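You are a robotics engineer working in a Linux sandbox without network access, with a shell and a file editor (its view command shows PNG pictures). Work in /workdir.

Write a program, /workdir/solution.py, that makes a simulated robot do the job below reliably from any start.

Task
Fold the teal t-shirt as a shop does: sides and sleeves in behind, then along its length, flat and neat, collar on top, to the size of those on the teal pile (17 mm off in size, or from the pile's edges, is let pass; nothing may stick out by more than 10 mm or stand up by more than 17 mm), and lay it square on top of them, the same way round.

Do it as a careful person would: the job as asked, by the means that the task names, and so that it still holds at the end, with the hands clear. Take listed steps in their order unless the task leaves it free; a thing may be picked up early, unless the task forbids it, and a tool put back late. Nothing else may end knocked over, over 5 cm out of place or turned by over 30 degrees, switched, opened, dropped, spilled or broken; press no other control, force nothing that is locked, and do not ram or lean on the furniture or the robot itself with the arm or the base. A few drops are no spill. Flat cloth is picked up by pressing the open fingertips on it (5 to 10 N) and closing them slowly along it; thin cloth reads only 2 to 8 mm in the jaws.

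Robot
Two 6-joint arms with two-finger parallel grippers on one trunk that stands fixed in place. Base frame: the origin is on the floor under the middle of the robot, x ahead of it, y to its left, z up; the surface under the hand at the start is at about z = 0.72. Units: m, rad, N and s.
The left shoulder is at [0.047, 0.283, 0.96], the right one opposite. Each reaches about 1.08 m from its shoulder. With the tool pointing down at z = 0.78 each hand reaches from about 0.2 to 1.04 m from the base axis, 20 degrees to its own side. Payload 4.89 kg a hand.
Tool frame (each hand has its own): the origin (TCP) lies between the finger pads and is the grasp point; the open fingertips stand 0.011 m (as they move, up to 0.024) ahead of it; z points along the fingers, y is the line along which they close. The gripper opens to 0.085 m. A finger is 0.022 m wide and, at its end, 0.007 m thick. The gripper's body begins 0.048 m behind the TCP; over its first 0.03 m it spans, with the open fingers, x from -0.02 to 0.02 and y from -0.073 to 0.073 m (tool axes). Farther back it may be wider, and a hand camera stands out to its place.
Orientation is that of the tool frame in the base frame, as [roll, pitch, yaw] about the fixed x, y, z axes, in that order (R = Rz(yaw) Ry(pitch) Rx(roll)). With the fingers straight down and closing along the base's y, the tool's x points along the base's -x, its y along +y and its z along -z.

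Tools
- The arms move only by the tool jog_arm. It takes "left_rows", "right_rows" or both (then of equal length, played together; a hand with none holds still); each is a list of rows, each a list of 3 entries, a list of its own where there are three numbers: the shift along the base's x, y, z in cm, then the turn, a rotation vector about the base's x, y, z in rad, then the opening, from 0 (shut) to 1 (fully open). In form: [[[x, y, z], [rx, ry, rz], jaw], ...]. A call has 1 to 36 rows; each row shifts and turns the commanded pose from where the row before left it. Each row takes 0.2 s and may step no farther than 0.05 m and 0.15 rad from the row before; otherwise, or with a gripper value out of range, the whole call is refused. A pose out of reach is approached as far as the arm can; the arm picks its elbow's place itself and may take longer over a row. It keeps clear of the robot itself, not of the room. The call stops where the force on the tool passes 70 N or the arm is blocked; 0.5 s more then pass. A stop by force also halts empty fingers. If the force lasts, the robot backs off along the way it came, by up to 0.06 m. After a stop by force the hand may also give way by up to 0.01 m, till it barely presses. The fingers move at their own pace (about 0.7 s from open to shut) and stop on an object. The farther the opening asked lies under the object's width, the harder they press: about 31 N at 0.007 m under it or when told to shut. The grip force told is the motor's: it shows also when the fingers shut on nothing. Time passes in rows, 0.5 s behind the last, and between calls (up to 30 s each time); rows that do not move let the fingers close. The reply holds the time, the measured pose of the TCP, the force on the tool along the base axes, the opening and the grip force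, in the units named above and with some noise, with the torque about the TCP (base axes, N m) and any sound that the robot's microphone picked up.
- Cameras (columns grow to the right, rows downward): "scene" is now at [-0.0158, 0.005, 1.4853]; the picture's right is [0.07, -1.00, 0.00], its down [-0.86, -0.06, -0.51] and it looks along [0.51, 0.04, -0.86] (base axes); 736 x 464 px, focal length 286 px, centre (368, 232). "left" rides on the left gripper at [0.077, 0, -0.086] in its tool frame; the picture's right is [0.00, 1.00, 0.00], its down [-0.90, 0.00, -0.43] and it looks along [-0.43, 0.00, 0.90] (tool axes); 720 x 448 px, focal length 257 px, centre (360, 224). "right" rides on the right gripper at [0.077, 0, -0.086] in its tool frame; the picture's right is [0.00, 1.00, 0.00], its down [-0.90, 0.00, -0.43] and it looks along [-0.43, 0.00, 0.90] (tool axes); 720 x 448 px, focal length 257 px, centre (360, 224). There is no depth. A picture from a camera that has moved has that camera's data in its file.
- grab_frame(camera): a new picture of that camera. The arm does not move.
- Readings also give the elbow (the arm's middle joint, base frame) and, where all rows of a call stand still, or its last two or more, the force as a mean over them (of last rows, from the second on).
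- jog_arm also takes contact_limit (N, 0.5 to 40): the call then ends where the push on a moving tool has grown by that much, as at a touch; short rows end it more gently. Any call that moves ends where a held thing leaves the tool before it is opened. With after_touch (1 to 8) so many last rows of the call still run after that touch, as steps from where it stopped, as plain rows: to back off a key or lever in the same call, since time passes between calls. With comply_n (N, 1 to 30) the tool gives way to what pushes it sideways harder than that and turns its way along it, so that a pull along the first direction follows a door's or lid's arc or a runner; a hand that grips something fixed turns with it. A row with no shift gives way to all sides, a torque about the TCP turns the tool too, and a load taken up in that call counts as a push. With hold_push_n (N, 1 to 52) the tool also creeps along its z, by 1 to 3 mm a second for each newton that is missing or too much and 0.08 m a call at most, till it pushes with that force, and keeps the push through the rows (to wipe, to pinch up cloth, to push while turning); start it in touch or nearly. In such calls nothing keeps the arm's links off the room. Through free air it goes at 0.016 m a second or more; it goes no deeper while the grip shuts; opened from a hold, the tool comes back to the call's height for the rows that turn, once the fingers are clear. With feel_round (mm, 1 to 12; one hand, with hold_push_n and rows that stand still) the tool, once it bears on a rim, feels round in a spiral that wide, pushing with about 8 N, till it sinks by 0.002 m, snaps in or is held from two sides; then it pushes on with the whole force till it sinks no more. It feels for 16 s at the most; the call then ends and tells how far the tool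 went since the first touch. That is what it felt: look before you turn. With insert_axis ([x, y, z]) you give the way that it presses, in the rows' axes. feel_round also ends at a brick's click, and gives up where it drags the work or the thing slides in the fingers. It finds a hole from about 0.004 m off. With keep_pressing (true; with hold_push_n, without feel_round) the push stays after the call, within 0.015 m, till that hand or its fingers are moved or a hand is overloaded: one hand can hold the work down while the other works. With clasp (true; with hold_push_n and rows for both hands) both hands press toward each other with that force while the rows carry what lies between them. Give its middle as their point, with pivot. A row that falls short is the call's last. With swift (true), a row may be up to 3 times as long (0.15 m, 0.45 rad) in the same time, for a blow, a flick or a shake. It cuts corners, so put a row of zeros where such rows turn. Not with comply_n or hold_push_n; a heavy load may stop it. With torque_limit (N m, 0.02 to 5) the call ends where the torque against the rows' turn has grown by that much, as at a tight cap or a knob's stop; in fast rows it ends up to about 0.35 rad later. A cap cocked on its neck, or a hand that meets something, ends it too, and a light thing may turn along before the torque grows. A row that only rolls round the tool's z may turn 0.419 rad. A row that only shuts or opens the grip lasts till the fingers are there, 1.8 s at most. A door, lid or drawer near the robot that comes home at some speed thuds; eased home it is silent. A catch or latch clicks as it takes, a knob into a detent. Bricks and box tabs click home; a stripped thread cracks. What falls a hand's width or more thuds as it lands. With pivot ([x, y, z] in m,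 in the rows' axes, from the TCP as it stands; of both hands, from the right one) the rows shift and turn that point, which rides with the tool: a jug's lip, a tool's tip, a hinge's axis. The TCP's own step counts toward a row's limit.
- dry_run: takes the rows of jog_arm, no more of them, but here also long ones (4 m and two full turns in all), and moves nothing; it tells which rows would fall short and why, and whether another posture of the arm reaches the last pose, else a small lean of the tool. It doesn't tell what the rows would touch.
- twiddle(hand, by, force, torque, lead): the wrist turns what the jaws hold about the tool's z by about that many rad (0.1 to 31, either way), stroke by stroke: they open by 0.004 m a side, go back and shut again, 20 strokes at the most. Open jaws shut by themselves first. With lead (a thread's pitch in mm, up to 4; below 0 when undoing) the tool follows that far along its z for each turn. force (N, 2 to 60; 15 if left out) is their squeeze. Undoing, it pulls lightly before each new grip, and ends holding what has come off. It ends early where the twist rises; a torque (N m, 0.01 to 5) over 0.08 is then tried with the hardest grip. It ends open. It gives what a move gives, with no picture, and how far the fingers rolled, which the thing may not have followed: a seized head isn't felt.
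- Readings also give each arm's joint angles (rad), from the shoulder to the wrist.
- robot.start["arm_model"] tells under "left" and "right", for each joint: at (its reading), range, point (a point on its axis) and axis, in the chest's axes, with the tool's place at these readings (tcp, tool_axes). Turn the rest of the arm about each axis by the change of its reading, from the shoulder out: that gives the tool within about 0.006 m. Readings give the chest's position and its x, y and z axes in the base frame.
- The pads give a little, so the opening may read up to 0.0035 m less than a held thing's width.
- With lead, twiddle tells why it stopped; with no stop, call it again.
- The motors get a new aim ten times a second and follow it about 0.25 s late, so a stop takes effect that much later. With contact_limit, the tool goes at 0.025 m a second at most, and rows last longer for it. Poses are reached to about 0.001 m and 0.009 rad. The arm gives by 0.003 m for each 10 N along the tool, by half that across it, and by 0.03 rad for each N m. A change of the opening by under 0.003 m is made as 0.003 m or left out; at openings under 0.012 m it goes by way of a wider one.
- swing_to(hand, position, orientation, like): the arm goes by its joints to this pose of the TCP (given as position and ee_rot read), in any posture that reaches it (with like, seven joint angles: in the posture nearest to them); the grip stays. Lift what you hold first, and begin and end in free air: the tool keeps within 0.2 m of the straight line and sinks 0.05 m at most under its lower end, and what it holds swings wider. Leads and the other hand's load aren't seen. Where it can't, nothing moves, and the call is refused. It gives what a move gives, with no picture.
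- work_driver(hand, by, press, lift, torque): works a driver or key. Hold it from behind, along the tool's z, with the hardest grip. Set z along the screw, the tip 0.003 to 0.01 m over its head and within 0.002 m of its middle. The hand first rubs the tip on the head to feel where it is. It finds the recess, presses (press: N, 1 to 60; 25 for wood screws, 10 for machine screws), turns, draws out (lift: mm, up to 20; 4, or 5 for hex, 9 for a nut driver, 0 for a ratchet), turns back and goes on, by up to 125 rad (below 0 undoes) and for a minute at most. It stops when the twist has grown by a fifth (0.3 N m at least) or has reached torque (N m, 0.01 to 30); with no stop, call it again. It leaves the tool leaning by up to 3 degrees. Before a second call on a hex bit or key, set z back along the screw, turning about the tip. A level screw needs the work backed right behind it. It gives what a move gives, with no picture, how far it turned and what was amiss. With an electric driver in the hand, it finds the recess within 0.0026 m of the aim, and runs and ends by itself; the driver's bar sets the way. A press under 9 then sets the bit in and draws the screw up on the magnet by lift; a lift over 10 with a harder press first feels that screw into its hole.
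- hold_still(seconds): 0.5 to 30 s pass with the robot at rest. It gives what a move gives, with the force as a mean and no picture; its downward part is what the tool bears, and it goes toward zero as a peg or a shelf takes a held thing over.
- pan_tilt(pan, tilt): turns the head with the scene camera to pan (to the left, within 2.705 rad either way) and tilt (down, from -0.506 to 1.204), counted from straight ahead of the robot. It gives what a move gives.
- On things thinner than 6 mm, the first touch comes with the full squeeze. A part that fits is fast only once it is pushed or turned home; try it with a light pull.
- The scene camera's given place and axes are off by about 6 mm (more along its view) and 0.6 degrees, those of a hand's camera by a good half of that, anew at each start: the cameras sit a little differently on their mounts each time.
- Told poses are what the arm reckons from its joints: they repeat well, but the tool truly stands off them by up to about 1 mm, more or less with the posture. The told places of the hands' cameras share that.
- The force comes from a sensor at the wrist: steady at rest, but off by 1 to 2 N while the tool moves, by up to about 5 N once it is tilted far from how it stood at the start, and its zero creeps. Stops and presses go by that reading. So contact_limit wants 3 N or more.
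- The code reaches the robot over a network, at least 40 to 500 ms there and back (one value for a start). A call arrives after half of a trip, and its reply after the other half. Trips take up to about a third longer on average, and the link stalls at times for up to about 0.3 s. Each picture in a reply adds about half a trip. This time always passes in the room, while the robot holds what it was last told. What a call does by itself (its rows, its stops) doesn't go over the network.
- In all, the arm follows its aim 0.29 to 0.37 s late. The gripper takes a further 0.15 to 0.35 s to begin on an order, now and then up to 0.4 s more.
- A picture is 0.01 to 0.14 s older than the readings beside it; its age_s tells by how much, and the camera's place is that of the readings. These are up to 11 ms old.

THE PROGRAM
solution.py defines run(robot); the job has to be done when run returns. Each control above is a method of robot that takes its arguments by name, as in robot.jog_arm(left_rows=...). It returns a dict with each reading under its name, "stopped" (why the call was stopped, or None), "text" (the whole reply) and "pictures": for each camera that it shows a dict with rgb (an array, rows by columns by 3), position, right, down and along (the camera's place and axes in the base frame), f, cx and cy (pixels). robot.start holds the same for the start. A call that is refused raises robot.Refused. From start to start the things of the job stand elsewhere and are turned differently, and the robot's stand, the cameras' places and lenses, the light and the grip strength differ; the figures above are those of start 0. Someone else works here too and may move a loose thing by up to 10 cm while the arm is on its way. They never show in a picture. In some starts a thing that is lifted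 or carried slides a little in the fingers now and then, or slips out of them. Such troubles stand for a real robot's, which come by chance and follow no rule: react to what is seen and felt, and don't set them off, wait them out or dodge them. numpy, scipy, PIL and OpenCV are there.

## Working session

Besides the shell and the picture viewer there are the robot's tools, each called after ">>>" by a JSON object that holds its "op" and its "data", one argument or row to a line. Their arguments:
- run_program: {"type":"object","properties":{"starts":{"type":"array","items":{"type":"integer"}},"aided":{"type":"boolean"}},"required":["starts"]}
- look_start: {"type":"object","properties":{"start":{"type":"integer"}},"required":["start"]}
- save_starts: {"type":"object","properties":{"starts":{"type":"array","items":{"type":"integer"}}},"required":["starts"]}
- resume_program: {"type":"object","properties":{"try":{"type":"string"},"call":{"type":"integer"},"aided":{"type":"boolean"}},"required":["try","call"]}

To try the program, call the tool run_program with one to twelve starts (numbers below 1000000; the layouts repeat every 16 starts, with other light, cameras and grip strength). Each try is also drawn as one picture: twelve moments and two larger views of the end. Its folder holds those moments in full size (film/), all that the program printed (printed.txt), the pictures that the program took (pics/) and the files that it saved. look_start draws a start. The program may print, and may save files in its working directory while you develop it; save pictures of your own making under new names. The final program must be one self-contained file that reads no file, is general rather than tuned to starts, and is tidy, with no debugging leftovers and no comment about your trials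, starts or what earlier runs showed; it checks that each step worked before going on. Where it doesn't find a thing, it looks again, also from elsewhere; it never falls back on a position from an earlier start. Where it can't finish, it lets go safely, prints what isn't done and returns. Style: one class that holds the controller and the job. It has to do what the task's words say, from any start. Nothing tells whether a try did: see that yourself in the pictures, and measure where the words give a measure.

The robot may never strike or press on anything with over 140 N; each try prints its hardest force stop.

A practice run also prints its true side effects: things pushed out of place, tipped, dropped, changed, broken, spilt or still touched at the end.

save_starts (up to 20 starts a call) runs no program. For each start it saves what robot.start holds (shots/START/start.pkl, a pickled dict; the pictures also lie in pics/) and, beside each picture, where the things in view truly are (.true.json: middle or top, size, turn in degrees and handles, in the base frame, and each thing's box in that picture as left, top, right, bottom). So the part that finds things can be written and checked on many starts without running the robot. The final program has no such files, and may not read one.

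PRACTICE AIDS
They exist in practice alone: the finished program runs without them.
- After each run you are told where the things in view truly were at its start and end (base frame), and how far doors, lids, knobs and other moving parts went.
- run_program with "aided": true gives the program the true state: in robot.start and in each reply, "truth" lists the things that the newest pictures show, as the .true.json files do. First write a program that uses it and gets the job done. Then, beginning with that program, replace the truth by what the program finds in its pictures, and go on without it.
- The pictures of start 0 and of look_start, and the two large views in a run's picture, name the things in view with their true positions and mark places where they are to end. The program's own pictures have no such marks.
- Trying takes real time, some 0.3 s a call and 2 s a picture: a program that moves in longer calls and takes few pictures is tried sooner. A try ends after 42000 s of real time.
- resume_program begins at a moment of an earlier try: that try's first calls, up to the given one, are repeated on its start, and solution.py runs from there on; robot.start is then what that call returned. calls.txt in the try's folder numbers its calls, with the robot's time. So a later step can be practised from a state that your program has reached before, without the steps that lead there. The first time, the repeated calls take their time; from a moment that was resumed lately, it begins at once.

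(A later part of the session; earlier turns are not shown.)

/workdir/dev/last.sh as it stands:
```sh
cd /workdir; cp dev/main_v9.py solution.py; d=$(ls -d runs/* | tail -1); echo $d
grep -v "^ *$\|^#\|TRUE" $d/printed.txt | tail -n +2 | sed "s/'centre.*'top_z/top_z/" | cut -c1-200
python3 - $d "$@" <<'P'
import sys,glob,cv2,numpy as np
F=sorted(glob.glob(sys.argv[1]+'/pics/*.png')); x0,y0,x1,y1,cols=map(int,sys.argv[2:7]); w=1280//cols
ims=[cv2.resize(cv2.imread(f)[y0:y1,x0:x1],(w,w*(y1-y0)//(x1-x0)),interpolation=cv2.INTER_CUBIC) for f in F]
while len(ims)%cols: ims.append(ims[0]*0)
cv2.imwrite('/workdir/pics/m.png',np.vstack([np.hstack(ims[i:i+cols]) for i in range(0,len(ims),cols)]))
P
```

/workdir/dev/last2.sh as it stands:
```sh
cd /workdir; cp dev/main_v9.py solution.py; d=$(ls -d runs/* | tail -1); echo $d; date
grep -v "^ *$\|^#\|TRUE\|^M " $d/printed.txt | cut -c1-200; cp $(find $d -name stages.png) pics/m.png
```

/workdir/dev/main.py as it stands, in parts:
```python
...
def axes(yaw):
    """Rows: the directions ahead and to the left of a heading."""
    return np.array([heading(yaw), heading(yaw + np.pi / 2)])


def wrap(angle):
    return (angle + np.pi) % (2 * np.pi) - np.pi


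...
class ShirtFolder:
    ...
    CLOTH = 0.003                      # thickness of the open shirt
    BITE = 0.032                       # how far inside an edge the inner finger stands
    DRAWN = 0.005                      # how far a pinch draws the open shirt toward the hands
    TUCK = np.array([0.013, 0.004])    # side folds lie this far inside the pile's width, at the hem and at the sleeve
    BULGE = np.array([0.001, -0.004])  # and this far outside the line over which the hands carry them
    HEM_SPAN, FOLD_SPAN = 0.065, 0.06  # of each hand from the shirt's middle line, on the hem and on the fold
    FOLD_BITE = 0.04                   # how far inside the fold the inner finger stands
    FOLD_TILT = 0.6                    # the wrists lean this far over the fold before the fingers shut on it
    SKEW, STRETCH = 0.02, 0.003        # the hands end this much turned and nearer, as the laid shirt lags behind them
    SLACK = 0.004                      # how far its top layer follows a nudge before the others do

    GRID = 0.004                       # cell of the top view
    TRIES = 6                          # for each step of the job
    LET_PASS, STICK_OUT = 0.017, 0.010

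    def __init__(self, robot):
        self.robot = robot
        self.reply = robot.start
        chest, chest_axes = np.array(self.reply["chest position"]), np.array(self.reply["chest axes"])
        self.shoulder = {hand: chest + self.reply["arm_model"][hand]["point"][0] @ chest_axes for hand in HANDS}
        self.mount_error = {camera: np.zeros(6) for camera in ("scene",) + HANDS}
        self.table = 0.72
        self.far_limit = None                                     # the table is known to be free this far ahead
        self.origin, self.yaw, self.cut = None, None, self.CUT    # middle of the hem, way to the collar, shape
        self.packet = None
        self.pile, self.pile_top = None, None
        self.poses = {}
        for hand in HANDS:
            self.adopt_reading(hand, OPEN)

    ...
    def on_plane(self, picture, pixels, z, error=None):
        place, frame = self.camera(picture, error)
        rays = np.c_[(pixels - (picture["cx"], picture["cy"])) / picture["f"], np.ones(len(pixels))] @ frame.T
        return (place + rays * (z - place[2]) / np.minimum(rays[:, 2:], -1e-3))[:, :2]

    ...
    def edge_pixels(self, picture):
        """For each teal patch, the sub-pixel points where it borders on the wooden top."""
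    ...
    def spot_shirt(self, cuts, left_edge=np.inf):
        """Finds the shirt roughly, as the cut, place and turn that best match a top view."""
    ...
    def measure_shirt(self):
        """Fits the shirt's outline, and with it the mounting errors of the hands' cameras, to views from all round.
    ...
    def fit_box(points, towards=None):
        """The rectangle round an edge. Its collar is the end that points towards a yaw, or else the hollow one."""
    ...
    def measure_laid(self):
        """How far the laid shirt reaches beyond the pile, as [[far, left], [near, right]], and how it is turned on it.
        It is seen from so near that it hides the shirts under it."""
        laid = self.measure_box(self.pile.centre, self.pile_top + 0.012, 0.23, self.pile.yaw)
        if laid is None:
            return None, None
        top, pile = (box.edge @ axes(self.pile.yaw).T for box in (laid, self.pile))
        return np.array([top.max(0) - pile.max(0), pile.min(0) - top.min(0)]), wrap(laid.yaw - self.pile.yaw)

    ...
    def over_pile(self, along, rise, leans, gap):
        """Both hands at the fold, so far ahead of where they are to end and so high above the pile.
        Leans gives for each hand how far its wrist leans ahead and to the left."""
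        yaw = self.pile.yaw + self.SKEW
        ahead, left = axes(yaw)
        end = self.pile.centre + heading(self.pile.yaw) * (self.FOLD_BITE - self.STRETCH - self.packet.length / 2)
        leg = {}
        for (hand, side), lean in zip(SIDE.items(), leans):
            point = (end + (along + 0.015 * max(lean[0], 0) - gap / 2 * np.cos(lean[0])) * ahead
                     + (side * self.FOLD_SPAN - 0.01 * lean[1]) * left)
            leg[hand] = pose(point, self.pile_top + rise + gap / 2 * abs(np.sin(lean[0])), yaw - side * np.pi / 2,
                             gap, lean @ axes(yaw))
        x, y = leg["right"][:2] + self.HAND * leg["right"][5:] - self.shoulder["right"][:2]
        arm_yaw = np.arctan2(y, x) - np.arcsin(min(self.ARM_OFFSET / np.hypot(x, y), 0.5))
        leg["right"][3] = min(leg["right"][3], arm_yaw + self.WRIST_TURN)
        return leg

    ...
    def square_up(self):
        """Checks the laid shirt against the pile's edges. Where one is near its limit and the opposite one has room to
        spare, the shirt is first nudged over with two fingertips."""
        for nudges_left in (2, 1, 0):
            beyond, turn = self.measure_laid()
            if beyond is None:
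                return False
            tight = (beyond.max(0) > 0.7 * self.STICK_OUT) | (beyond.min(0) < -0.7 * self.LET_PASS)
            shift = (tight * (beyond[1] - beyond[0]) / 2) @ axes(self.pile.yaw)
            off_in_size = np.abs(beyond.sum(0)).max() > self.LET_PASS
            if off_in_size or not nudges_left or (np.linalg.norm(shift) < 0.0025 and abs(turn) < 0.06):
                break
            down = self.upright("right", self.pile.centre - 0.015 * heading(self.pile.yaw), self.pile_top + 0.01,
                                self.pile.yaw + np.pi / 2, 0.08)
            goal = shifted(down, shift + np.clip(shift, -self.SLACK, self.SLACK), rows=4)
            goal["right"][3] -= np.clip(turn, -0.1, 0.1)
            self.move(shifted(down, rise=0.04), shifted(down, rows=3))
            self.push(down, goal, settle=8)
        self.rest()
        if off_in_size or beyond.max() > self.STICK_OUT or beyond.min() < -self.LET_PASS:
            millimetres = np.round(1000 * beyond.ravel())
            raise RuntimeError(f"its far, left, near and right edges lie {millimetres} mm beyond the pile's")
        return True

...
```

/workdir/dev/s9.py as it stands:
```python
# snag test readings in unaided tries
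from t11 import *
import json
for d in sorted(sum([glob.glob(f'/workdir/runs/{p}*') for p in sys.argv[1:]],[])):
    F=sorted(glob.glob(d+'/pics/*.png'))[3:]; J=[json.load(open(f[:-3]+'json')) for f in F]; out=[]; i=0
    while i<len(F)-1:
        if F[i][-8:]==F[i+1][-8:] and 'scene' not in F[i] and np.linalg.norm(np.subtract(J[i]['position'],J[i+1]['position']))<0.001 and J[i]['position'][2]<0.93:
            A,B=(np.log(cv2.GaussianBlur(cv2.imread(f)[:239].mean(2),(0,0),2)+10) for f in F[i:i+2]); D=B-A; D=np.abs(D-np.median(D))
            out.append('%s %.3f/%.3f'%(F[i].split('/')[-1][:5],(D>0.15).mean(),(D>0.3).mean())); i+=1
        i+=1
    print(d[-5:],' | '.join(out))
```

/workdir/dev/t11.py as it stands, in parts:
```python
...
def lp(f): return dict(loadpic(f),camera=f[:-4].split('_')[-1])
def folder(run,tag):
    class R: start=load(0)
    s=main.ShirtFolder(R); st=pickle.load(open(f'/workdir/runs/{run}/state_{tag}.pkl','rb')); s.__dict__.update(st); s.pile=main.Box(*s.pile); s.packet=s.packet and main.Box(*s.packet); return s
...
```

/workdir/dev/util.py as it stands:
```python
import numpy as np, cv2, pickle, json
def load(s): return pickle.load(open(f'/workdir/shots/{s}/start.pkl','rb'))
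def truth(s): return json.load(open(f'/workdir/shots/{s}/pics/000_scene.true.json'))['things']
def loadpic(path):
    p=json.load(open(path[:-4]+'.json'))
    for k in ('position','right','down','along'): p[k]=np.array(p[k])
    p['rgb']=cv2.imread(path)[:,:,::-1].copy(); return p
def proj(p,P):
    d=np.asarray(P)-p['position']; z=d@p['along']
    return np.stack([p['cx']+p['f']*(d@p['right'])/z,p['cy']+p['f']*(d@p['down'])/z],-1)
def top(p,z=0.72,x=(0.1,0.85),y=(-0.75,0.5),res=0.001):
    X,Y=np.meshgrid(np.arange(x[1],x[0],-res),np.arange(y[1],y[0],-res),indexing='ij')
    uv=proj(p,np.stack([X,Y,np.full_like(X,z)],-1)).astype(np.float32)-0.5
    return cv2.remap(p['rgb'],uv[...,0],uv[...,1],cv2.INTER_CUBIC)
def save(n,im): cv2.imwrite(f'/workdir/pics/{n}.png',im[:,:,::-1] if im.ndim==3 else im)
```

>>> {"op": "resume_program", "data": {
  "try": "055_start81011",
  "call": 100,
  "aided": true
}}

```text
start 81011: the program ran to its end; ended at 242 s after 19 calls; force stops 0; side effects: none; picture: runs/056_start81011/film.png
truly, at the start (base frame, m): teal t-shirt middle [0.504, 0.003, 0.722], its own corners (two of the hem, then the upper outer ends) [[0.255, -0.136, 0.722], [0.293, 0.195, 0.722], [0.647, 0.241, 0.723], [0.589, -0.261, 0.723]], the middle of its top edge [0.706, -0.02, 0.722], 100% lying open; folded teal t-shirt middle [0.527, -0.438, 0.751], turned -114.0 degrees; folded teal t-shirt middle [0.521, -0.44, 0.73], turned -117.0 degrees
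truly, at the end (base frame, m): teal t-shirt middle [0.525, -0.438, 0.774], its own corners (two of the hem, then the upper outer ends) [[0.623, -0.456, 0.77], [0.601, -0.514, 0.767], [0.591, -0.417, 0.785], [0.56, -0.495, 0.771]], the middle of its top edge [0.623, -0.488, 0.763], 28% lying open; folded teal t-shirt middle [0.527, -0.438, 0.751], turned -114.0 degrees; folded teal t-shirt middle [0.521, -0.44, 0.73], turned -117.0 degrees
```

```bash
sh /workdir/dev/last2.sh
```

```text
runs/056_start81011
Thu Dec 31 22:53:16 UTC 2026
>> laid [ 6. 13. -3. 16.] 0.792 [([0.527, -0.438], -114.0)]
>> tuck -1 0.004 [ 7. 13. -3. 14.] 0.792 [([0.527, -0.438], -114.0)]
>> tuck 1 0.004 [ 7. 12. -3. 14.] 0.794 [([0.527, -0.438], -114.0)]
>> tuck -1 0.012 [ 8. 13. -3. 13.] 0.794 [([0.527, -0.438], -114.0)]
>> tuck 1 0.012 [ 8. 11. -3. 13.] 0.795 [([0.527, -0.438], -114.0)]
```

View /workdir/pics/m.png

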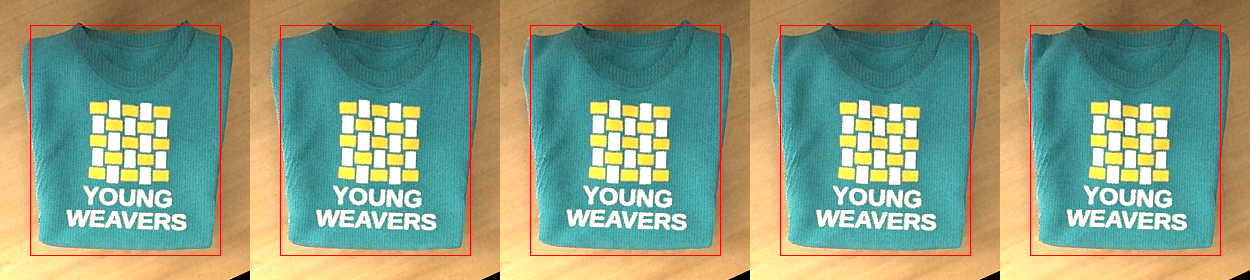

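```bash
cd /workdir/dev; cat s5.py | head -20; python3 s5.py 044 | cut -c1-150; python3 - <<'E'
import glob,cv2,numpy as np
ims=[]
for r in ('055_start81011','055_start81012','047_start73020','055_start81009','055_start81014','047_start73010'):
    F=sorted(glob.glob(f'../runs/{r}/pics/*.png')); i=[i for i,f in enumerate(F) if 'left' in f][-1]
    for f in F[i:i+2]:
        im=cv2.imread(f)[110:340,255:465].copy(); cv2.putText(im,r[-5:]+f[-9:-4],(3,12),0,0.45,(0,0,255),1); ims.append(im)
cv2.imwrite('../pics/m.png',np.vstack([np.hstack(ims[i:i+6]) for i in (0,6)]))
E
```

```text
# grips at the fold against how much the packet widened
from t11 import *
import ast
for d in sorted(sum([glob.glob(f'/workdir/runs/{p}*') for p in sys.argv[1:]],[]),key=lambda d:(d.split('_')[0],int(re.findall(r'start(\d+)',d)[0]))):
    L=open(d+'/printed.txt').read().replace('np.float64','').split('\n'); g=[];W=[]; T=None
    for i,l in enumerate(L):
        if re.match(r'#\d+ jog_arm lay_on_pile(/pinch)? t',l):
            x=[float(a)*1e3 for a in re.findall(r' g(\S+) ',l)]
            if len(x)==2 and x[0]<20: g.append('%.1f/%.1f'%tuple(x))
        if l.startswith('M measure_box measure_packet'): W=[float(re.findall(r'-?\d+\.\d*',l)[-1])]
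        if l.startswith('M measure_box measure_laid'): W.append(float(re.findall(r'-?\d+\.\d*',l)[-1]))
        if ' grab_frame ' in l and 'measure_laid' in l and T is None: T=ast.literal_eval(L[i+1].split('TRUE ')[1])
    if T is None: continue
    p=truth(int(d.split('start')[-1])%16)[1]; f=lambda x:((np.array(x)[...,:2]-p['centre'][:2])@main.axes(np.radians(p['yaw']+90)).T*1e3)
    c=f(T['own_corners'])
    print(d.split('/')[-1].replace('_start',' '),' '.join(g[-4:]),'w',np.round(np.array(W[:2])*1e3).astype(int),'hem %.0f,%.0f cuffs %.0f,%.0f neck %.0f,%.0f z%.0f'%(*c[:,1],*f(T['neck']),T['top_z']*1e3), L[0][4:].replace("'",'') if L[0].startswith('PAR') and sys.argv[-1]>'036' else '')
044 0 7.7/7.0 6.7/6.7 6.4/6.4 6.4/6.4 w [176 187] hem 26,-31 cuffs 56,-39 neck 109,2 z793 {}
044 2 8.3/8.3 7.6/7.6 7.6/7.6 7.6/7.6 w [179 190] hem 41,-35 cuffs 56,-39 neck 104,5 z796 {}
044 3 7.7/7.3 7.3/6.3 6.6/6.3 6.6/6.3 w [180 187] hem 21,-45 cuffs 53,-50 neck 105,3 z791 {}
044 5 7.3/7.5 6.8/7.3 6.5/7.3 6.5/7.3 w [173 182] hem 19,-23 cuffs 56,-56 neck 104,9 z792 {}
044 6 8.8/8.0 7.7/7.3 7.3/7.3 7.7/7.3 w [178 187] hem 16,-42 cuffs 57,-53 neck 102,3 z792 {}
044 7 8.9/8.4 7.9/7.6 7.6/7.6 7.6/7.6 w [176 187] hem 31,-36 cuffs 53,-53 neck 108,0 z792 {}
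044 9 8.5/7.5 7.3/7.3 7.3/7.3 7.3/7.3 w [179 183] hem 39,-28 cuffs 56,-49 neck 101,2 z793 {}
044 11 7.5/8.0 6.7/7.5 6.5/7.3 6.7/7.5 w [180 190] hem 52,-33 cuffs 38,-44 neck 93,-8 z798 {}
044 12 8.4/8.4 7.6/7.6 7.2/7.2 7.2/7.6 w [177 185] hem 18,-24 cuffs 57,-47 neck 96,0 z792 {}
044 15 7.3/7.3 6.5/6.8 6.5/6.5 6.5/6.5 w [178 182] hem 11,-23 cuffs 62,-47 neck 100,10 z793 {}
044 18 8.0/8.3 7.7/7.7 7.7/7.7 7.7/7.7 w [181 191] hem 32,-25 cuffs 59,-48 neck 98,6 z794 {}
044 23 8.5/7.8 7.8/6.7 7.0/6.7 7.8/6.7 w [177 183] hem 11,-41 cuffs 47,-68 neck 96,-14 z791 {}
```

View /workdir/pics/m.png

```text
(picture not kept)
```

```bash
cd /workdir/dev; cat > s10.py <<'E'
# widths and offsets, on the table and as first laid, with the leans used
from t11 import *
from multiprocessing import Pool
def one(d):
  try:
    F=sorted(glob.glob(d+'/pics/*.png'))[3:]
    class R: start=load(0)
    s=main.ShirtFolder(R); it=iter(F); s.move=lambda *a,**k:None; s.picture=lambda c:lp(next(it))
    s.spot_shirt([s.CUT]); assert s.measure_shirt()
    L=[i for i,f in enumerate(F) if 'left' in f]; k=int(d.split('start')[-1]); t=truth(k%16)[1]; py=np.radians(t['yaw']+90); r=[int(d.split('/')[-1][:3]),k,k%16]
    for i,z,yaw in ((L[-2]-1,0.728,np.pi),(L[-1]+2,0.774,py)):
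        p=lp(F[i]); B=[s.fit_box(s.on_plane(p,px,z),yaw) for px in s.edge_pixels(p)]; mid=s.on_plane(p,np.array([[360,180.]]),z)[0]
        b=min([b for b in B if b and b.width>0.1],key=lambda b:np.linalg.norm(b.centre-mid))
        u,v=main.axes(b.yaw)@(b.edge-b.centre).T; r+=[np.ptp(v[u>0.04])*1e3,np.ptp(v[(u<-0.06)])*1e3,b.length*1e3]
    u,v=main.axes(py)@(b.edge-t['centre'][:2]).T; r+=list(1e3*np.array([u.max()-0.1145,v.max()-0.0945,-u.min()-0.1145,-v.min()-0.0945]))+[100*main.wrap(b.yaw-py)]
    T=[]
    for f in F[L[-1]:L[-1]+2]+F[L[-2]:L[-2]+2]:
        p=lp(f); z=-0.43*np.array(p['down'])+0.9*np.array(p['along']); x=-0.9*np.array(p['down'])-0.43*np.array(p['along']); T.append((z,np.array(p['position'])-0.077*x+0.105*z))
    r+=list(100*np.arcsin(-main.axes(py)@T[0][0][:2]))+[1e3*np.linalg.norm(T[0][1]-T[1][1])]
    return r
  except Exception as e: return None
D=sorted(sum([glob.glob(f'/workdir/runs/{p}*') for p in sys.argv[1:]],[]))
try: A={tuple(r[:2]):r for r in pickle.load(open('s10.pkl','rb'))}
except: A={}
for r in Pool(4).map(one,D):
    if r: A[tuple(r[:2])]=r
pickle.dump(list(A.values()),open('s10.pkl','wb'))
E
OMP_NUM_THREADS=1 timeout 570 python3 s10.py 041 042 044 045 047 055; python3 - <<'E'
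import pickle,numpy as np
np.set_printoptions(precision=1,suppress=True,linewidth=200)
A=np.array(pickle.load(open('s10.pkl','rb'))); w=A[:,6]-A[:,3]
print('run: sh fold len | sh fold len | far left near right turn')
for r in np.unique(A[:,0]): m=A[:,0]==r; print(int(r),A[m,3:14].mean(0),A[m,6:14].std(0))
for l in range(16):
    m=A[:,2]==l; print(l,'lean',A[m,14:].mean(0).round(),'widen',w[m].round().astype(int),'along',((A[m,9]-A[m,11])/2).round().astype(int),'across',((A[m,10]-A[m,12])/2).round().astype(int))
print([round(np.corrcoef(w,A[:,j])[0,1],2) for j in (3,4,5,14,15,16)])
E
```

```text
run: sh fold len | sh fold len | far left near right turn
41 [183.8 180.5 224.7 196.1 180.8 231.6  -0.2   2.4   3.1   4.7  -0.2] [4.4 3.3 2.5 3.4 4.5 3.  6.3 2. ]
42 [181.6 177.1 223.8 193.9 178.6 230.4  -1.2   3.1   3.3   1.8   1.4] [6.3 1.9 2.6 3.8 4.7 3.2 4.5 2.4]
44 [181.7 176.5 224.5 194.8 177.7 230.4  -0.6   3.7   3.7   2.3   1.2] [3.9 2.7 2.4 5.3 4.7 5.4 4.5 2. ]
45 [180.6 175.8 224.9 193.5 175.9 231.    0.4   1.9   2.4   2.7   0.1] [4.  2.2 2.8 3.  5.8 3.8 3.3 2.1]
47 [203.2 198.1 249.1 207.5 181.3 245.9  31.3  33.  -10.7 -14.   -3.4] [ 48.4  19.   49.3 102.3 104.4  42.5  55.1  10.1]
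55 [180.7 175.1 223.9 194.7 176.2 230.1  -1.5   3.6   3.5   1.9   0.7] [7.9 2.4 3.9 4.1 5.2 6.  5.3 2.2]
0 lean [-60.  -1. 120.] widen [12 18 17 18] along [-1  2 -1  5] across [1 2 1 3]
1 lean [-59.  -2. 120.] widen [14 14  5] along [ 1 -4 -2] across [6 1 1]
2 lean [-30.  -1. 121.] widen [ 5 22 13 20 11  5 14] along [-5 -3 -5  1 -1  0 -1] across [ 6  8  3  4 -4 -1 -7]
3 lean [-105.   -2.  122.] widen [19  5 12 11 27] along [ 1 -5  4  2  5] across [-6  2 -3 -2 -3]
4 lean [-59.  -1. 122.] widen [10 19 10 17] along [-1  7  2 -3] across [-4 -1  3  6]
5 lean [-90.  -1. 121.] widen [ 6 11 14 13 15 16] along [-6 -4  3  1 -3 -2] across [ 3 -4  3  2 -3  3]
6 lean [-60.  -2. 120.] widen [ 7 13 13  5 17  8] along [-3 -1 -1 -4  5 -2] across [-1  7 -1 -6  4  1]
7 lean [-89.  -2. 121.] widen [12 23 12 16 15 12 11] along [-3  0 -8  5 -5 -1 -3] across [ -3   0 -11  -1  -1  -7  -3]
8 lean [-60.  -2. 121.] widen [10 19 22] along [-4  6 -2] across [0 7 5]
9 lean [ 16.  15. 148.] widen [ 10   6   8   9 -79   5] along [ -4  -3  -5  -5 261 -14] across [  3   0   2   2 288   2]
10 lean [-90.   6. 121.] widen [12  9  6] along [ 1 -4 -5] across [-7 -6  0]
11 lean [-59.  -2. 120.] widen [ 9 14 17 10 18] along [ -8 -12   1  -5  -6] across [-4  4  5  4  2]
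12 lean [-90.  -2. 120.] widen [13 12 18 18] along [ 0 -8 -1  2] across [ 3  1 -2 -2]
13 lean [-60.  -2. 122.] widen [ 8 14] along [-1 -3] across [-1  3]
14 lean [-60.  -2. 121.] widen [18  8  9] along [2 0 3] across [-10  -7   4]
15 lean [-111.   26.  120.] widen [17 13  6  8] along [-2 -4 -3 -4] across [-5  1  6 -5]
[np.float64(-0.91), np.float64(-0.91), np.float64(-0.91), np.float64(-0.31), np.float64(-0.09), np.float64(-0.91)]
```

```bash
cd /workdir/dev; cat > s11.py <<'E'
# before and after the nudges
from t11 import *
ims=[]
for d in sorted(sum([glob.glob(f'/workdir/runs/{p}*') for p in sys.argv[1:]],[])):
    F=sorted(glob.glob(d+'/pics/*.png'))[3:]; k=int(d.split('start')[-1])
    if k<200: F=F[:-4]
    L=[i for i,f in enumerate(F) if 'left' in f]; G=F[L[-1]+2:]
    if len(G)<2 or k==73017: continue
    class R: start=load(0)
    s=main.ShirtFolder(R); it=iter(F); s.move=lambda *a,**k:None; s.picture=lambda c:lp(next(it))
    s.spot_shirt([s.CUT]); assert s.measure_shirt(); t=truth(k%16)[1]; py=np.radians(t['yaw']+90); txt=[]
    for f in G:
        p=lp(f); e=max([s.on_plane(p,px,0.774) for px in s.edge_pixels(p)],key=len)
        u,v=main.axes(py)@(e-t['centre'][:2]).T; txt.append('%3.0f %3.0f %3.0f %3.0f'%tuple(1e3*np.array([u.max()-0.1145,v.max()-0.0945,-u.min()-0.1145,-v.min()-0.0945]))+' t%3.0f'%(100*main.wrap(s.fit_box(e,py).yaw-py)))
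    print(d.split('/')[-1].ljust(15),' -> '.join(txt))
E
OMP_NUM_THREADS=1 python3 s11.py 040 041 042 044 045 047 055
```

```text
040_start12       1  10   5   0 t  2 ->   1   5   5   5 t  2
040_start5        7  10  -5  -6 t  3 ->  -4   4  -0   0 t -0
040_start6        6   8  -4   0 t  7 ->   4   6  -4   6 t  5
041_start1006     4  -3   1  16 t -3 ->   4   3  -0   9 t -3
041_start1007    -3  -1   1  10 t -0 ->  -1   2   1   6 t -1
041_start1009     4  12   2  -1 t  5 ->   2   7   2   5 t  4
041_start1010    -3   8   8  -3 t  0 ->  -1   5   7   2 t -0
042_start31012    8   6  -5   8 t -1 ->   4   3  -3   5 t -0
042_start31014    3   8   5  -5 t  6 ->   3   6   4  -3 t  5
042_start47010    1  14   6  -2 t  5 ->   4  11   3   6 t  3
044_start0        1   6  -3   2 t -1 ->   2   6  -3   3 t  0 ->   2   5  -2   4 t  0
044_start11     -10  10  14   2 t  1 ->  -4   6   8   5 t  1
044_start15       1   5   7  -6 t  4 ->   0   1   6   0 t  3
044_start18      -3   8   8   3 t  3 ->  -2   5   7   5 t  3 ->  -3   1   7   7 t  2
044_start2        4  10   1   2 t  2 ->  -1   2   0   7 t  1
044_start23      -6  -9   9  13 t -4 ->  -5  -5   8   5 t -5 ->  -5  -7   6   4 t -4
044_start3        7  -0  -1   6 t -1 ->   3   0  -0   5 t -0
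044_start5        4   4  -2  -3 t  1 ->   0   4  -2  -5 t  2
044_start7        7   2  -3   4 t  1 ->   3   2  -2   4 t  0 ->   1   1  -2   4 t  0
045_start52000    0   5   3   2 t  1 ->   1   5   3   2 t  2
045_start52008    6  10  -5  -3 t  4 ->   1   4  -3   2 t  2
045_start52011    2  10   1   1 t  3 ->   2   8   1   2 t  4
045_start52013   -1   9   6   3 t  2 ->  -1   5   5   6 t  1
047_start68005    3   6   2   2 t  1 ->   2   3   0   4 t  2
047_start68006   -1  -5   7   8 t -2 ->  -2  -0   6   4 t -3
047_start73014    6   6  -5  -2 t  3 ->   1   6  -3  -4 t  3
047_start73015    0  -5   2  10 t -4 ->   2   3   1   3 t -2
055_start81008    6   7  -4   2 t  1 ->   2   5  -1   1 t  1 ->   2   3  -1   1 t  0
055_start81010    0  -5   2  10 t -4 ->   1  -0   1   7 t -3
055_start81012   -1  12   4   1 t  2 ->   0  14   4   6 t  4
055_start81013   -3   6   0  -0 t  1 ->  -5   4  -0   1 t  1
055_start81016   -2  12   2   1 t  4 ->  -2   9   2   3 t  4 ->  -2   8   2   5 t  3
055_start81017  -10  -0  19  -5 t -2 ->  -8  -0  15  -6 t -3 ->  -4   1  10  -7 t -1
```

```bash
cd /workdir/dev; cat > s12.py <<'E'
from t11 import *
import ast
A=[]
for d in sorted(glob.glob('/workdir/runs/044*')+glob.glob('/workdir/runs/040*')):
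    run=d.split('/')[-1]; s=folder(run,'laid'); t=truth(int(d.split('start')[-1])%16)[1]; a=main.axes(np.radians(t['yaw']+90))
    u,v=a@(s.pile.edge-t['centre'][:2]).T
    L=open(d+'/printed.txt').read().split('\n'); i=[i for i,l in enumerate(L) if ' grab_frame ' in l and 'measure_laid' in l][0]; T=ast.literal_eval(L[i+1].split('TRUE ')[1])
    m=[l for l in L if l.startswith('M measure_laid')][0].replace('np.float64',''); b=[float(x) for x in re.findall(r'-?\d+\.\d*',m)[:4]]
    c=(np.array(T['corners'])[:,:2]-t['centre'][:2])@a.T
    A.append(1e3*np.r_[u.max()-0.1145,v.max()-0.0945,-u.min()-0.1145,-v.min()-0.0945,a@(s.pile.centre-t['centre'][:2]),b,a@np.subtract(T['centre'],t['centre'])[:2],c[:,0].max(),c[:,0].min()])
np.set_printoptions(precision=1,suppress=True,linewidth=200); A=np.array(A)
for n,sl in (('pile edges',slice(0,4)),('pile centre',slice(4,6)),('beyond as measured',slice(6,10)),('true middle',slice(10,12)),('corners',slice(12,14))): print(n,A[:,sl].mean(0),A[:,sl].std(0))
E
python3 s12.py
```

```text
pile edges [-3.6 -0.9 -0.   0.7] [1.1 0.8 1.3 1.5]
pile centre [-1.9 -1. ] [1.1 1. ]
beyond as measured [2.9 3.9 1.7 0.2] [3.8 4.8 4.5 4.7]
true middle [-11.1   0.7] [4.1 2. ]
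corners [  98.3 -111.3] [4.5 4.3]
```

```bash
cd /workdir/dev; python3 - <<'E'
s=open('main.py').read()
def rep(a,b):
    global s
    assert s.count(a)==1,a
    s=s.replace(a,b)
rep('''    SKEW, STRETCH = 0.02, 0.003        # the hands end this much turned and nearer, as the laid shirt lags behind them
''','''    SKEW = 0.02                        # the hands end this much turned, as the laid shirt lags behind them
''')
rep('''    SLACK = 0.004                      # how far its top layer follows a nudge before the others do
''','''    SLACK = 0.004                      # how far its top layer follows a nudge before the others do
    COLLAR_POINTS = 0.0035             # those of the pile reach this much farther than is seen from above
''')
rep("(self.FOLD_BITE - self.STRETCH - self.packet.length / 2)","(self.FOLD_BITE - self.packet.length / 2)")
rep('''        return np.array([top.max(0) - pile.max(0), pile.min(0) - top.min(0)]), wrap(laid.yaw - self.pile.yaw)''',
'''        beyond = np.array([top.max(0) - pile.max(0) - (self.COLLAR_POINTS, 0), pile.min(0) - top.min(0)])
        return beyond, wrap(laid.yaw - self.pile.yaw)''')
rep("beyond.max(0) > 0.7 * self.STICK_OUT","beyond.max(0) > 0.8 * self.STICK_OUT")
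open('main.py','w').write(s)
E
diff main_v9.py main.py | grep -c '^[<>]'; awk 'length>120' main.py; cp main.py main_v10.py; sed -i 's/main_v9/main_v10/' last.sh last2.sh; OMP_NUM_THREADS=1 timeout 560 python3 mock.py 2>&1 | cut -c1-70 | tail -13; cp main.py ../solution.py; cd ..; python3 -c "import solution"
```

```text
20
15 stage 4 moves 74 30s The shirt lies folded on the pile.
5 stage 4 moves 110 40s fault miss 0 fault miss 1 fault miss 2 fault m
The shirt lies folded on the pile.
5 stage 4 moves 99 33s fault moved 0 fault moved 1 fault moved 2 fault
The shirt lies folded on the pile.
5 stage 4 moves 117 35s fault slip 0 fault slip 1 fault slip 2 fault s
The shirt lies folded on the pile.
5 stage 4 moves 89 25s fault pile 3
The shirt lies folded on the pile.
5 stage 0 moves 12 3s Not done: folding the left side in, folding the 
5 stage 0 moves 5 3s Not done: folding the left side in, folding the r
5 stage 3 moves 110 19s fault miss 3 fault miss 3 fault miss 3 fault m
Not done: laying it on the pile, setting it square with the pile's edg
```

```bash
cd /workdir; cmp dev/main_v10.py solution.py && echo same
```

```text
same
```

>>> {"op": "run_program", "data": {
  "starts": [90012,90013,90014,90015,90016,90017,90018,90019,90020,90023,90025,90027],
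  "aided": false
}}

```text
start 90012: the program ran to its end; ended at 205 s after 101 calls; force stops 0; side effects: none; picture: runs/057_start90012/film.png
truly, at the start (base frame, m): teal t-shirt middle [0.484, -0.049, 0.722], its own corners (two of the hem, then the upper outer ends) [[0.231, -0.181, 0.722], [0.279, 0.149, 0.722], [0.634, 0.184, 0.723], [0.562, -0.315, 0.723]], the middle of its top edge [0.685, -0.078, 0.722], 100% lying open; folded teal t-shirt middle [0.459, -0.457, 0.751], turned -119.0 degrees; folded teal t-shirt middle [0.452, -0.459, 0.73], turned -122.0 degrees
truly, at the end (base frame, m): teal t-shirt middle [0.448, -0.45, 0.774], its own corners (two of the hem, then the upper outer ends) [[0.552, -0.479, 0.773], [0.523, -0.528, 0.774], [0.505, -0.418, 0.78], [0.445, -0.518, 0.774]], the middle of its top edge [0.549, -0.505, 0.77], 27% lying open; folded teal t-shirt middle [0.459, -0.457, 0.751], turned -119.0 degrees; folded teal t-shirt middle [0.452, -0.459, 0.73], turned -122.0 degrees
The shirt lies folded on the pile.

start 90013: the program ran to its end; ended at 264 s after 121 calls; force stops 0; side effects: none; picture: runs/057_start90013/film.png
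truly, at the start (base frame, m): teal t-shirt middle [0.436, 0.13, 0.722], its own corners (two of the hem, then the upper outer ends) [[0.215, -0.05, 0.722], [0.195, 0.283, 0.722], [0.536, 0.389, 0.723], [0.566, -0.115, 0.723]], the middle of its top edge [0.639, 0.142, 0.722], 100% lying open; folded teal t-shirt middle [0.404, -0.307, 0.751], turned -111.0 degrees; folded teal t-shirt middle [0.399, -0.311, 0.73], turned -114.0 degrees
truly, at the end (base frame, m): teal t-shirt middle [0.402, -0.307, 0.774], its own corners (two of the hem, then the upper outer ends) [[0.504, -0.316, 0.77], [0.473, -0.363, 0.781], [0.464, -0.279, 0.781], [0.429, -0.37, 0.772]], the middle of its top edge [0.505, -0.348, 0.764], 28% lying open; folded teal t-shirt middle [0.404, -0.307, 0.751], turned -111.0 degrees; folded teal t-shirt middle [0.399, -0.311, 0.73], turned -114.0 degrees
The shirt lies folded on the pile.

start 90014: the program ran to its end; ended at 203 s after 99 calls; force stops 0; side effects: none; picture: runs/057_start90014/film.png
truly, at the start (base frame, m): teal t-shirt middle [0.506, 0.048, 0.722], its own corners (two of the hem, then the upper outer ends) [[0.321, -0.169, 0.722], [0.241, 0.155, 0.722], [0.557, 0.321, 0.723], [0.678, -0.169, 0.723]], the middle of its top edge [0.703, 0.097, 0.722], 100% lying open; folded teal t-shirt middle [0.502, -0.411, 0.751], turned -86.0 degrees; folded teal t-shirt middle [0.504, -0.417, 0.73], turned -88.0 degrees
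truly, at the end (base frame, m): teal t-shirt middle [0.498, -0.413, 0.774], its own corners (two of the hem, then the upper outer ends) [[0.594, -0.359, 0.766], [0.601, -0.438, 0.766], [0.537, -0.354, 0.783], [0.551, -0.463, 0.774]], the middle of its top edge [0.612, -0.409, 0.763], 28% lying open; folded teal t-shirt middle [0.502, -0.411, 0.751], turned -86.0 degrees; folded teal t-shirt middle [0.504, -0.417, 0.73], turned -88.0 degrees
The shirt lies folded on the pile.

start 90015: the program ran to its end; ended at 242 s after 124 calls; force stops 0; side effects: none; picture: runs/057_start90015/film.png
truly, at the start (base frame, m): teal t-shirt middle [0.446, -0.1, 0.722], its own corners (two of the hem, then the upper outer ends) [[0.171, -0.177, 0.722], [0.286, 0.136, 0.722], [0.64, 0.097, 0.723], [0.467, -0.376, 0.723]], the middle of its top edge [0.636, -0.17, 0.722], 100% lying open; folded teal t-shirt middle [0.466, -0.547, 0.751], turned -113.0 degrees; folded teal t-shirt middle [0.46, -0.549, 0.73], turned -116.0 degrees
truly, at the end (base frame, m): teal t-shirt middle [0.461, -0.544, 0.773], its own corners (two of the hem, then the upper outer ends) [[0.567, -0.564, 0.767], [0.539, -0.601, 0.779], [0.513, -0.505, 0.775], [0.483, -0.605, 0.772]], the middle of its top edge [0.563, -0.593, 0.764], 27% lying open; folded teal t-shirt middle [0.466, -0.546, 0.751], turned -113.0 degrees; folded teal t-shirt middle [0.46, -0.549, 0.73], turned -116.0 degrees
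The shirt lies folded on the pile.

start 90016: the program ran to its end; ended at 203 s after 101 calls; force stops 0; side effects: none; picture: runs/057_start90016/film.png
truly, at the start (base frame, m): teal t-shirt middle [0.498, -0.064, 0.722], its own corners (two of the hem, then the upper outer ends) [[0.261, -0.223, 0.722], [0.273, 0.11, 0.722], [0.622, 0.184, 0.723], [0.604, -0.321, 0.723]], the middle of its top edge [0.701, -0.071, 0.722], 100% lying open; folded teal t-shirt middle [0.375, -0.444, 0.751], turned -118.0 degrees; folded teal t-shirt middle [0.368, -0.446, 0.73], turned -121.0 degrees
truly, at the end (base frame, m): teal t-shirt middle [0.376, -0.441, 0.773], its own corners (two of the hem, then the upper outer ends) [[0.475, -0.452, 0.774], [0.442, -0.521, 0.77], [0.448, -0.435, 0.784], [0.4, -0.506, 0.775]], the middle of its top edge [0.479, -0.492, 0.761], 29% lying open; folded teal t-shirt middle [0.375, -0.444, 0.751], turned -118.0 degrees; folded teal t-shirt middle [0.368, -0.446, 0.73], turned -121.0 degrees
Not done: setting it square with the pile's edges. Reason: its far, left, near and right edges lie [ 8. 13. -2.  4.] mm beyond the pile's.

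start 90017: the program ran to its end; ended at 261 s after 128 calls; force stops 0; side effects: none; picture: runs/057_start90017/film.png
truly, at the start (base frame, m): teal t-shirt middle [0.454, 0.044, 0.722], its own corners (two of the hem, then the upper outer ends) [[0.225, -0.126, 0.722], [0.22, 0.206, 0.722], [0.564, 0.298, 0.723], [0.573, -0.206, 0.723]], the middle of its top edge [0.657, 0.048, 0.722], 100% lying open; folded teal t-shirt middle [0.43, -0.378, 0.751], turned -118.0 degrees; folded teal t-shirt middle [0.423, -0.38, 0.73], turned -120.0 degrees
truly, at the end (base frame, m): teal t-shirt middle [0.42, -0.375, 0.774], its own corners (two of the hem, then the upper outer ends) [[0.521, -0.394, 0.767], [0.495, -0.469, 0.767], [0.474, -0.351, 0.777], [0.433, -0.445, 0.772]], the middle of its top edge [0.519, -0.423, 0.763], 27% lying open; folded teal t-shirt middle [0.43, -0.378, 0.751], turned -118.0 degrees; folded teal t-shirt middle [0.423, -0.38, 0.73], turned -120.0 degrees
The shirt lies folded on the pile.

start 90018: the program ran to its end; ended at 270 s after 126 calls; force stops 0; side effects: none; picture: runs/057_start90018/film.png
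truly, at the start (base frame, m): teal t-shirt middle [0.482, 0.011, 0.722], its own corners (two of the hem, then the upper outer ends) [[0.275, -0.186, 0.722], [0.23, 0.144, 0.722], [0.562, 0.276, 0.723], [0.63, -0.224, 0.723]], the middle of its top edge [0.683, 0.038, 0.722], 100% lying open; folded teal t-shirt middle [0.337, -0.272, 0.751], turned -88.0 degrees; folded teal t-shirt middle [0.336, -0.28, 0.73], turned -91.0 degrees
truly, at the end (base frame, m): teal t-shirt middle [0.332, -0.274, 0.774], its own corners (two of the hem, then the upper outer ends) [[0.43, -0.227, 0.767], [0.431, -0.303, 0.768], [0.365, -0.224, 0.779], [0.383, -0.323, 0.774]], the middle of its top edge [0.448, -0.271, 0.763], 27% lying open; folded teal t-shirt middle [0.337, -0.272, 0.751], turned -88.0 degrees; folded teal t-shirt middle [0.336, -0.28, 0.73], turned -91.0 degrees
The shirt lies folded on the pile.

start 90019: the program ran to its end; ended at 214 s after 101 calls; force stops 0; side effects: none; picture: runs/057_start90019/film.png
truly, at the start (base frame, m): teal t-shirt middle [0.504, 0.003, 0.722], its own corners (two of the hem, then the upper outer ends) [[0.255, -0.136, 0.722], [0.293, 0.195, 0.722], [0.647, 0.241, 0.723], [0.589, -0.261, 0.723]], the middle of its top edge [0.706, -0.02, 0.722], 100% lying open; folded teal t-shirt middle [0.527, -0.438, 0.751], turned -114.0 degrees; folded teal t-shirt middle [0.521, -0.44, 0.73], turned -117.0 degrees
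truly, at the end (base frame, m): teal t-shirt middle [0.515, -0.431, 0.773], its own corners (two of the hem, then the upper outer ends) [[0.606, -0.459, 0.768], [0.594, -0.486, 0.769], [0.577, -0.396, 0.775], [0.539, -0.498, 0.774]], the middle of its top edge [0.621, -0.48, 0.763], 27% lying open; folded teal t-shirt middle [0.527, -0.438, 0.751], turned -114.0 degrees; folded teal t-shirt middle [0.521, -0.44, 0.73], turned -117.0 degrees
The shirt lies folded on the pile.

start 90020: the program ran to its end; ended at 254 s after 119 calls; force stops 0; side effects: none; picture: runs/057_start90020/film.png
truly, at the start (base frame, m): teal t-shirt middle [0.452, 0.02, 0.722], its own corners (two of the hem, then the upper outer ends) [[0.241, -0.173, 0.722], [0.203, 0.158, 0.722], [0.537, 0.284, 0.723], [0.596, -0.218, 0.723]], the middle of its top edge [0.653, 0.043, 0.722], 100% lying open; folded teal t-shirt middle [0.375, -0.397, 0.751], turned -87.0 degrees; folded teal t-shirt middle [0.375, -0.404, 0.73], turned -90.0 degrees
truly, at the end (base frame, m): teal t-shirt middle [0.367, -0.396, 0.773], its own corners (two of the hem, then the upper outer ends) [[0.466, -0.373, 0.768], [0.461, -0.427, 0.767], [0.421, -0.342, 0.777], [0.415, -0.448, 0.771]], the middle of its top edge [0.483, -0.379, 0.764], 28% lying open; folded teal t-shirt middle [0.375, -0.397, 0.751], turned -87.0 degrees; folded teal t-shirt middle [0.375, -0.404, 0.73], turned -90.0 degrees
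The shirt lies folded on the pile.

start 90023: the program ran to its end; ended at 226 s after 104 calls; force stops 0; side effects: none; picture: runs/057_start90023/film.png
truly, at the start (base frame, m): teal t-shirt middle [0.477, 0.01, 0.722], its own corners (two of the hem, then the upper outer ends) [[0.238, -0.146, 0.722], [0.254, 0.187, 0.722], [0.604, 0.256, 0.723], [0.58, -0.248, 0.723]], the middle of its top edge [0.68, 0.0, 0.722], 100% lying open; folded teal t-shirt middle [0.462, -0.446, 0.751], turned -97.0 degrees; folded teal t-shirt middle [0.46, -0.46, 0.73], turned -99.0 degrees
truly, at the end (base frame, m): teal t-shirt middle [0.454, -0.444, 0.774], its own corners (two of the hem, then the upper outer ends) [[0.539, -0.411, 0.769], [0.542, -0.488, 0.766], [0.512, -0.408, 0.781], [0.5, -0.495, 0.777]], the middle of its top edge [0.568, -0.457, 0.763], 29% lying open; folded teal t-shirt middle [0.462, -0.446, 0.751], turned -97.0 degrees; folded teal t-shirt middle [0.46, -0.46, 0.73], turned -99.0 degrees
The shirt lies folded on the pile.

start 90025: the program ran to its end; ended at 274 s after 148 calls; force stops 0; side effects: none; picture: runs/057_start90025/film.png
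truly, at the start (base frame, m): teal t-shirt middle [0.434, -0.13, 0.722], its own corners (two of the hem, then the upper outer ends) [[0.24, -0.339, 0.722], [0.174, -0.012, 0.722], [0.497, 0.14, 0.723], [0.596, -0.354, 0.723]], the middle of its top edge [0.633, -0.09, 0.722], 100% lying open; folded teal t-shirt middle [0.36, -0.528, 0.751], turned -62.0 degrees; folded teal t-shirt middle [0.363, -0.539, 0.73], turned -65.0 degrees
truly, at the end (base frame, m): teal t-shirt middle [0.345, -0.534, 0.775], its own corners (two of the hem, then the upper outer ends) [[0.407, -0.469, 0.766], [0.446, -0.522, 0.766], [0.361, -0.467, 0.781], [0.409, -0.55, 0.781]], the middle of its top edge [0.449, -0.48, 0.763], 27% lying open; folded teal t-shirt middle [0.36, -0.528, 0.751], turned -62.0 degrees; folded teal t-shirt middle [0.363, -0.539, 0.73], turned -65.0 degrees
The shirt lies folded on the pile.

start 90027: the program ran to its end; ended at 229 s after 101 calls; force stops 0; side effects: none; picture: runs/057_start90027/film.png
truly, at the start (base frame, m): teal t-shirt middle [0.514, 0.096, 0.722], its own corners (two of the hem, then the upper outer ends) [[0.287, -0.077, 0.722], [0.278, 0.256, 0.722], [0.622, 0.351, 0.723], [0.636, -0.153, 0.723]], the middle of its top edge [0.717, 0.102, 0.722], 100% lying open; folded teal t-shirt middle [0.469, -0.328, 0.751], turned -92.0 degrees; folded teal t-shirt middle [0.467, -0.338, 0.73], turned -94.0 degrees
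truly, at the end (base frame, m): teal t-shirt middle [0.458, -0.329, 0.775], its own corners (two of the hem, then the upper outer ends) [[0.556, -0.304, 0.772], [0.552, -0.357, 0.773], [0.501, -0.278, 0.791], [0.497, -0.387, 0.775]], the middle of its top edge [0.574, -0.341, 0.763], 27% lying open; folded teal t-shirt middle [0.469, -0.328, 0.751], turned -92.0 degrees; folded teal t-shirt middle [0.467, -0.338, 0.73], turned -94.0 degrees
The shirt lies folded on the pile.
```

```bash
cd /workdir/dev; python3 tv3.py 057 4 0.0008; python3 s9.py 057 | awk -F'|' 'NF!=2'
```

```text
057_start90012 beyond the pile: far -2 left -3 near +1 right +1  size off -1 x -3
057_start90013 beyond the pile: far -1 left -0 near -5 right +6  size off -6 x +5
057_start90014 beyond the pile: far +5 left +2 near -6 right +4  size off -1 x +6
057_start90015 beyond the pile: far -1 left -7 near -4 right +2  size off -5 x -5
057_start90016 beyond the pile: far +6 left +9 near -5 right +3  size off +1 x +13
057_start90017 beyond the pile: far -5 left +3 near +1 right +1  size off -4 x +4
057_start90018 beyond the pile: far +1 left -0 near -4 right +5  size off -3 x +5
057_start90019 beyond the pile: far -6 left -0 near +5 right -3  size off -1 x -3
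057_start90020 beyond the pile: far +3 left +4 near +1 right +1  size off +4 x +5
057_start90023 beyond the pile: far +2 left +5 near +5 right +5  size off +7 x +10
057_start90025 beyond the pile: far -5 left +3 near +6 right -0  size off +1 x +3
057_start90027 beyond the pile: far -2 left -3 near +2 right +5  size off -0 x +1
```

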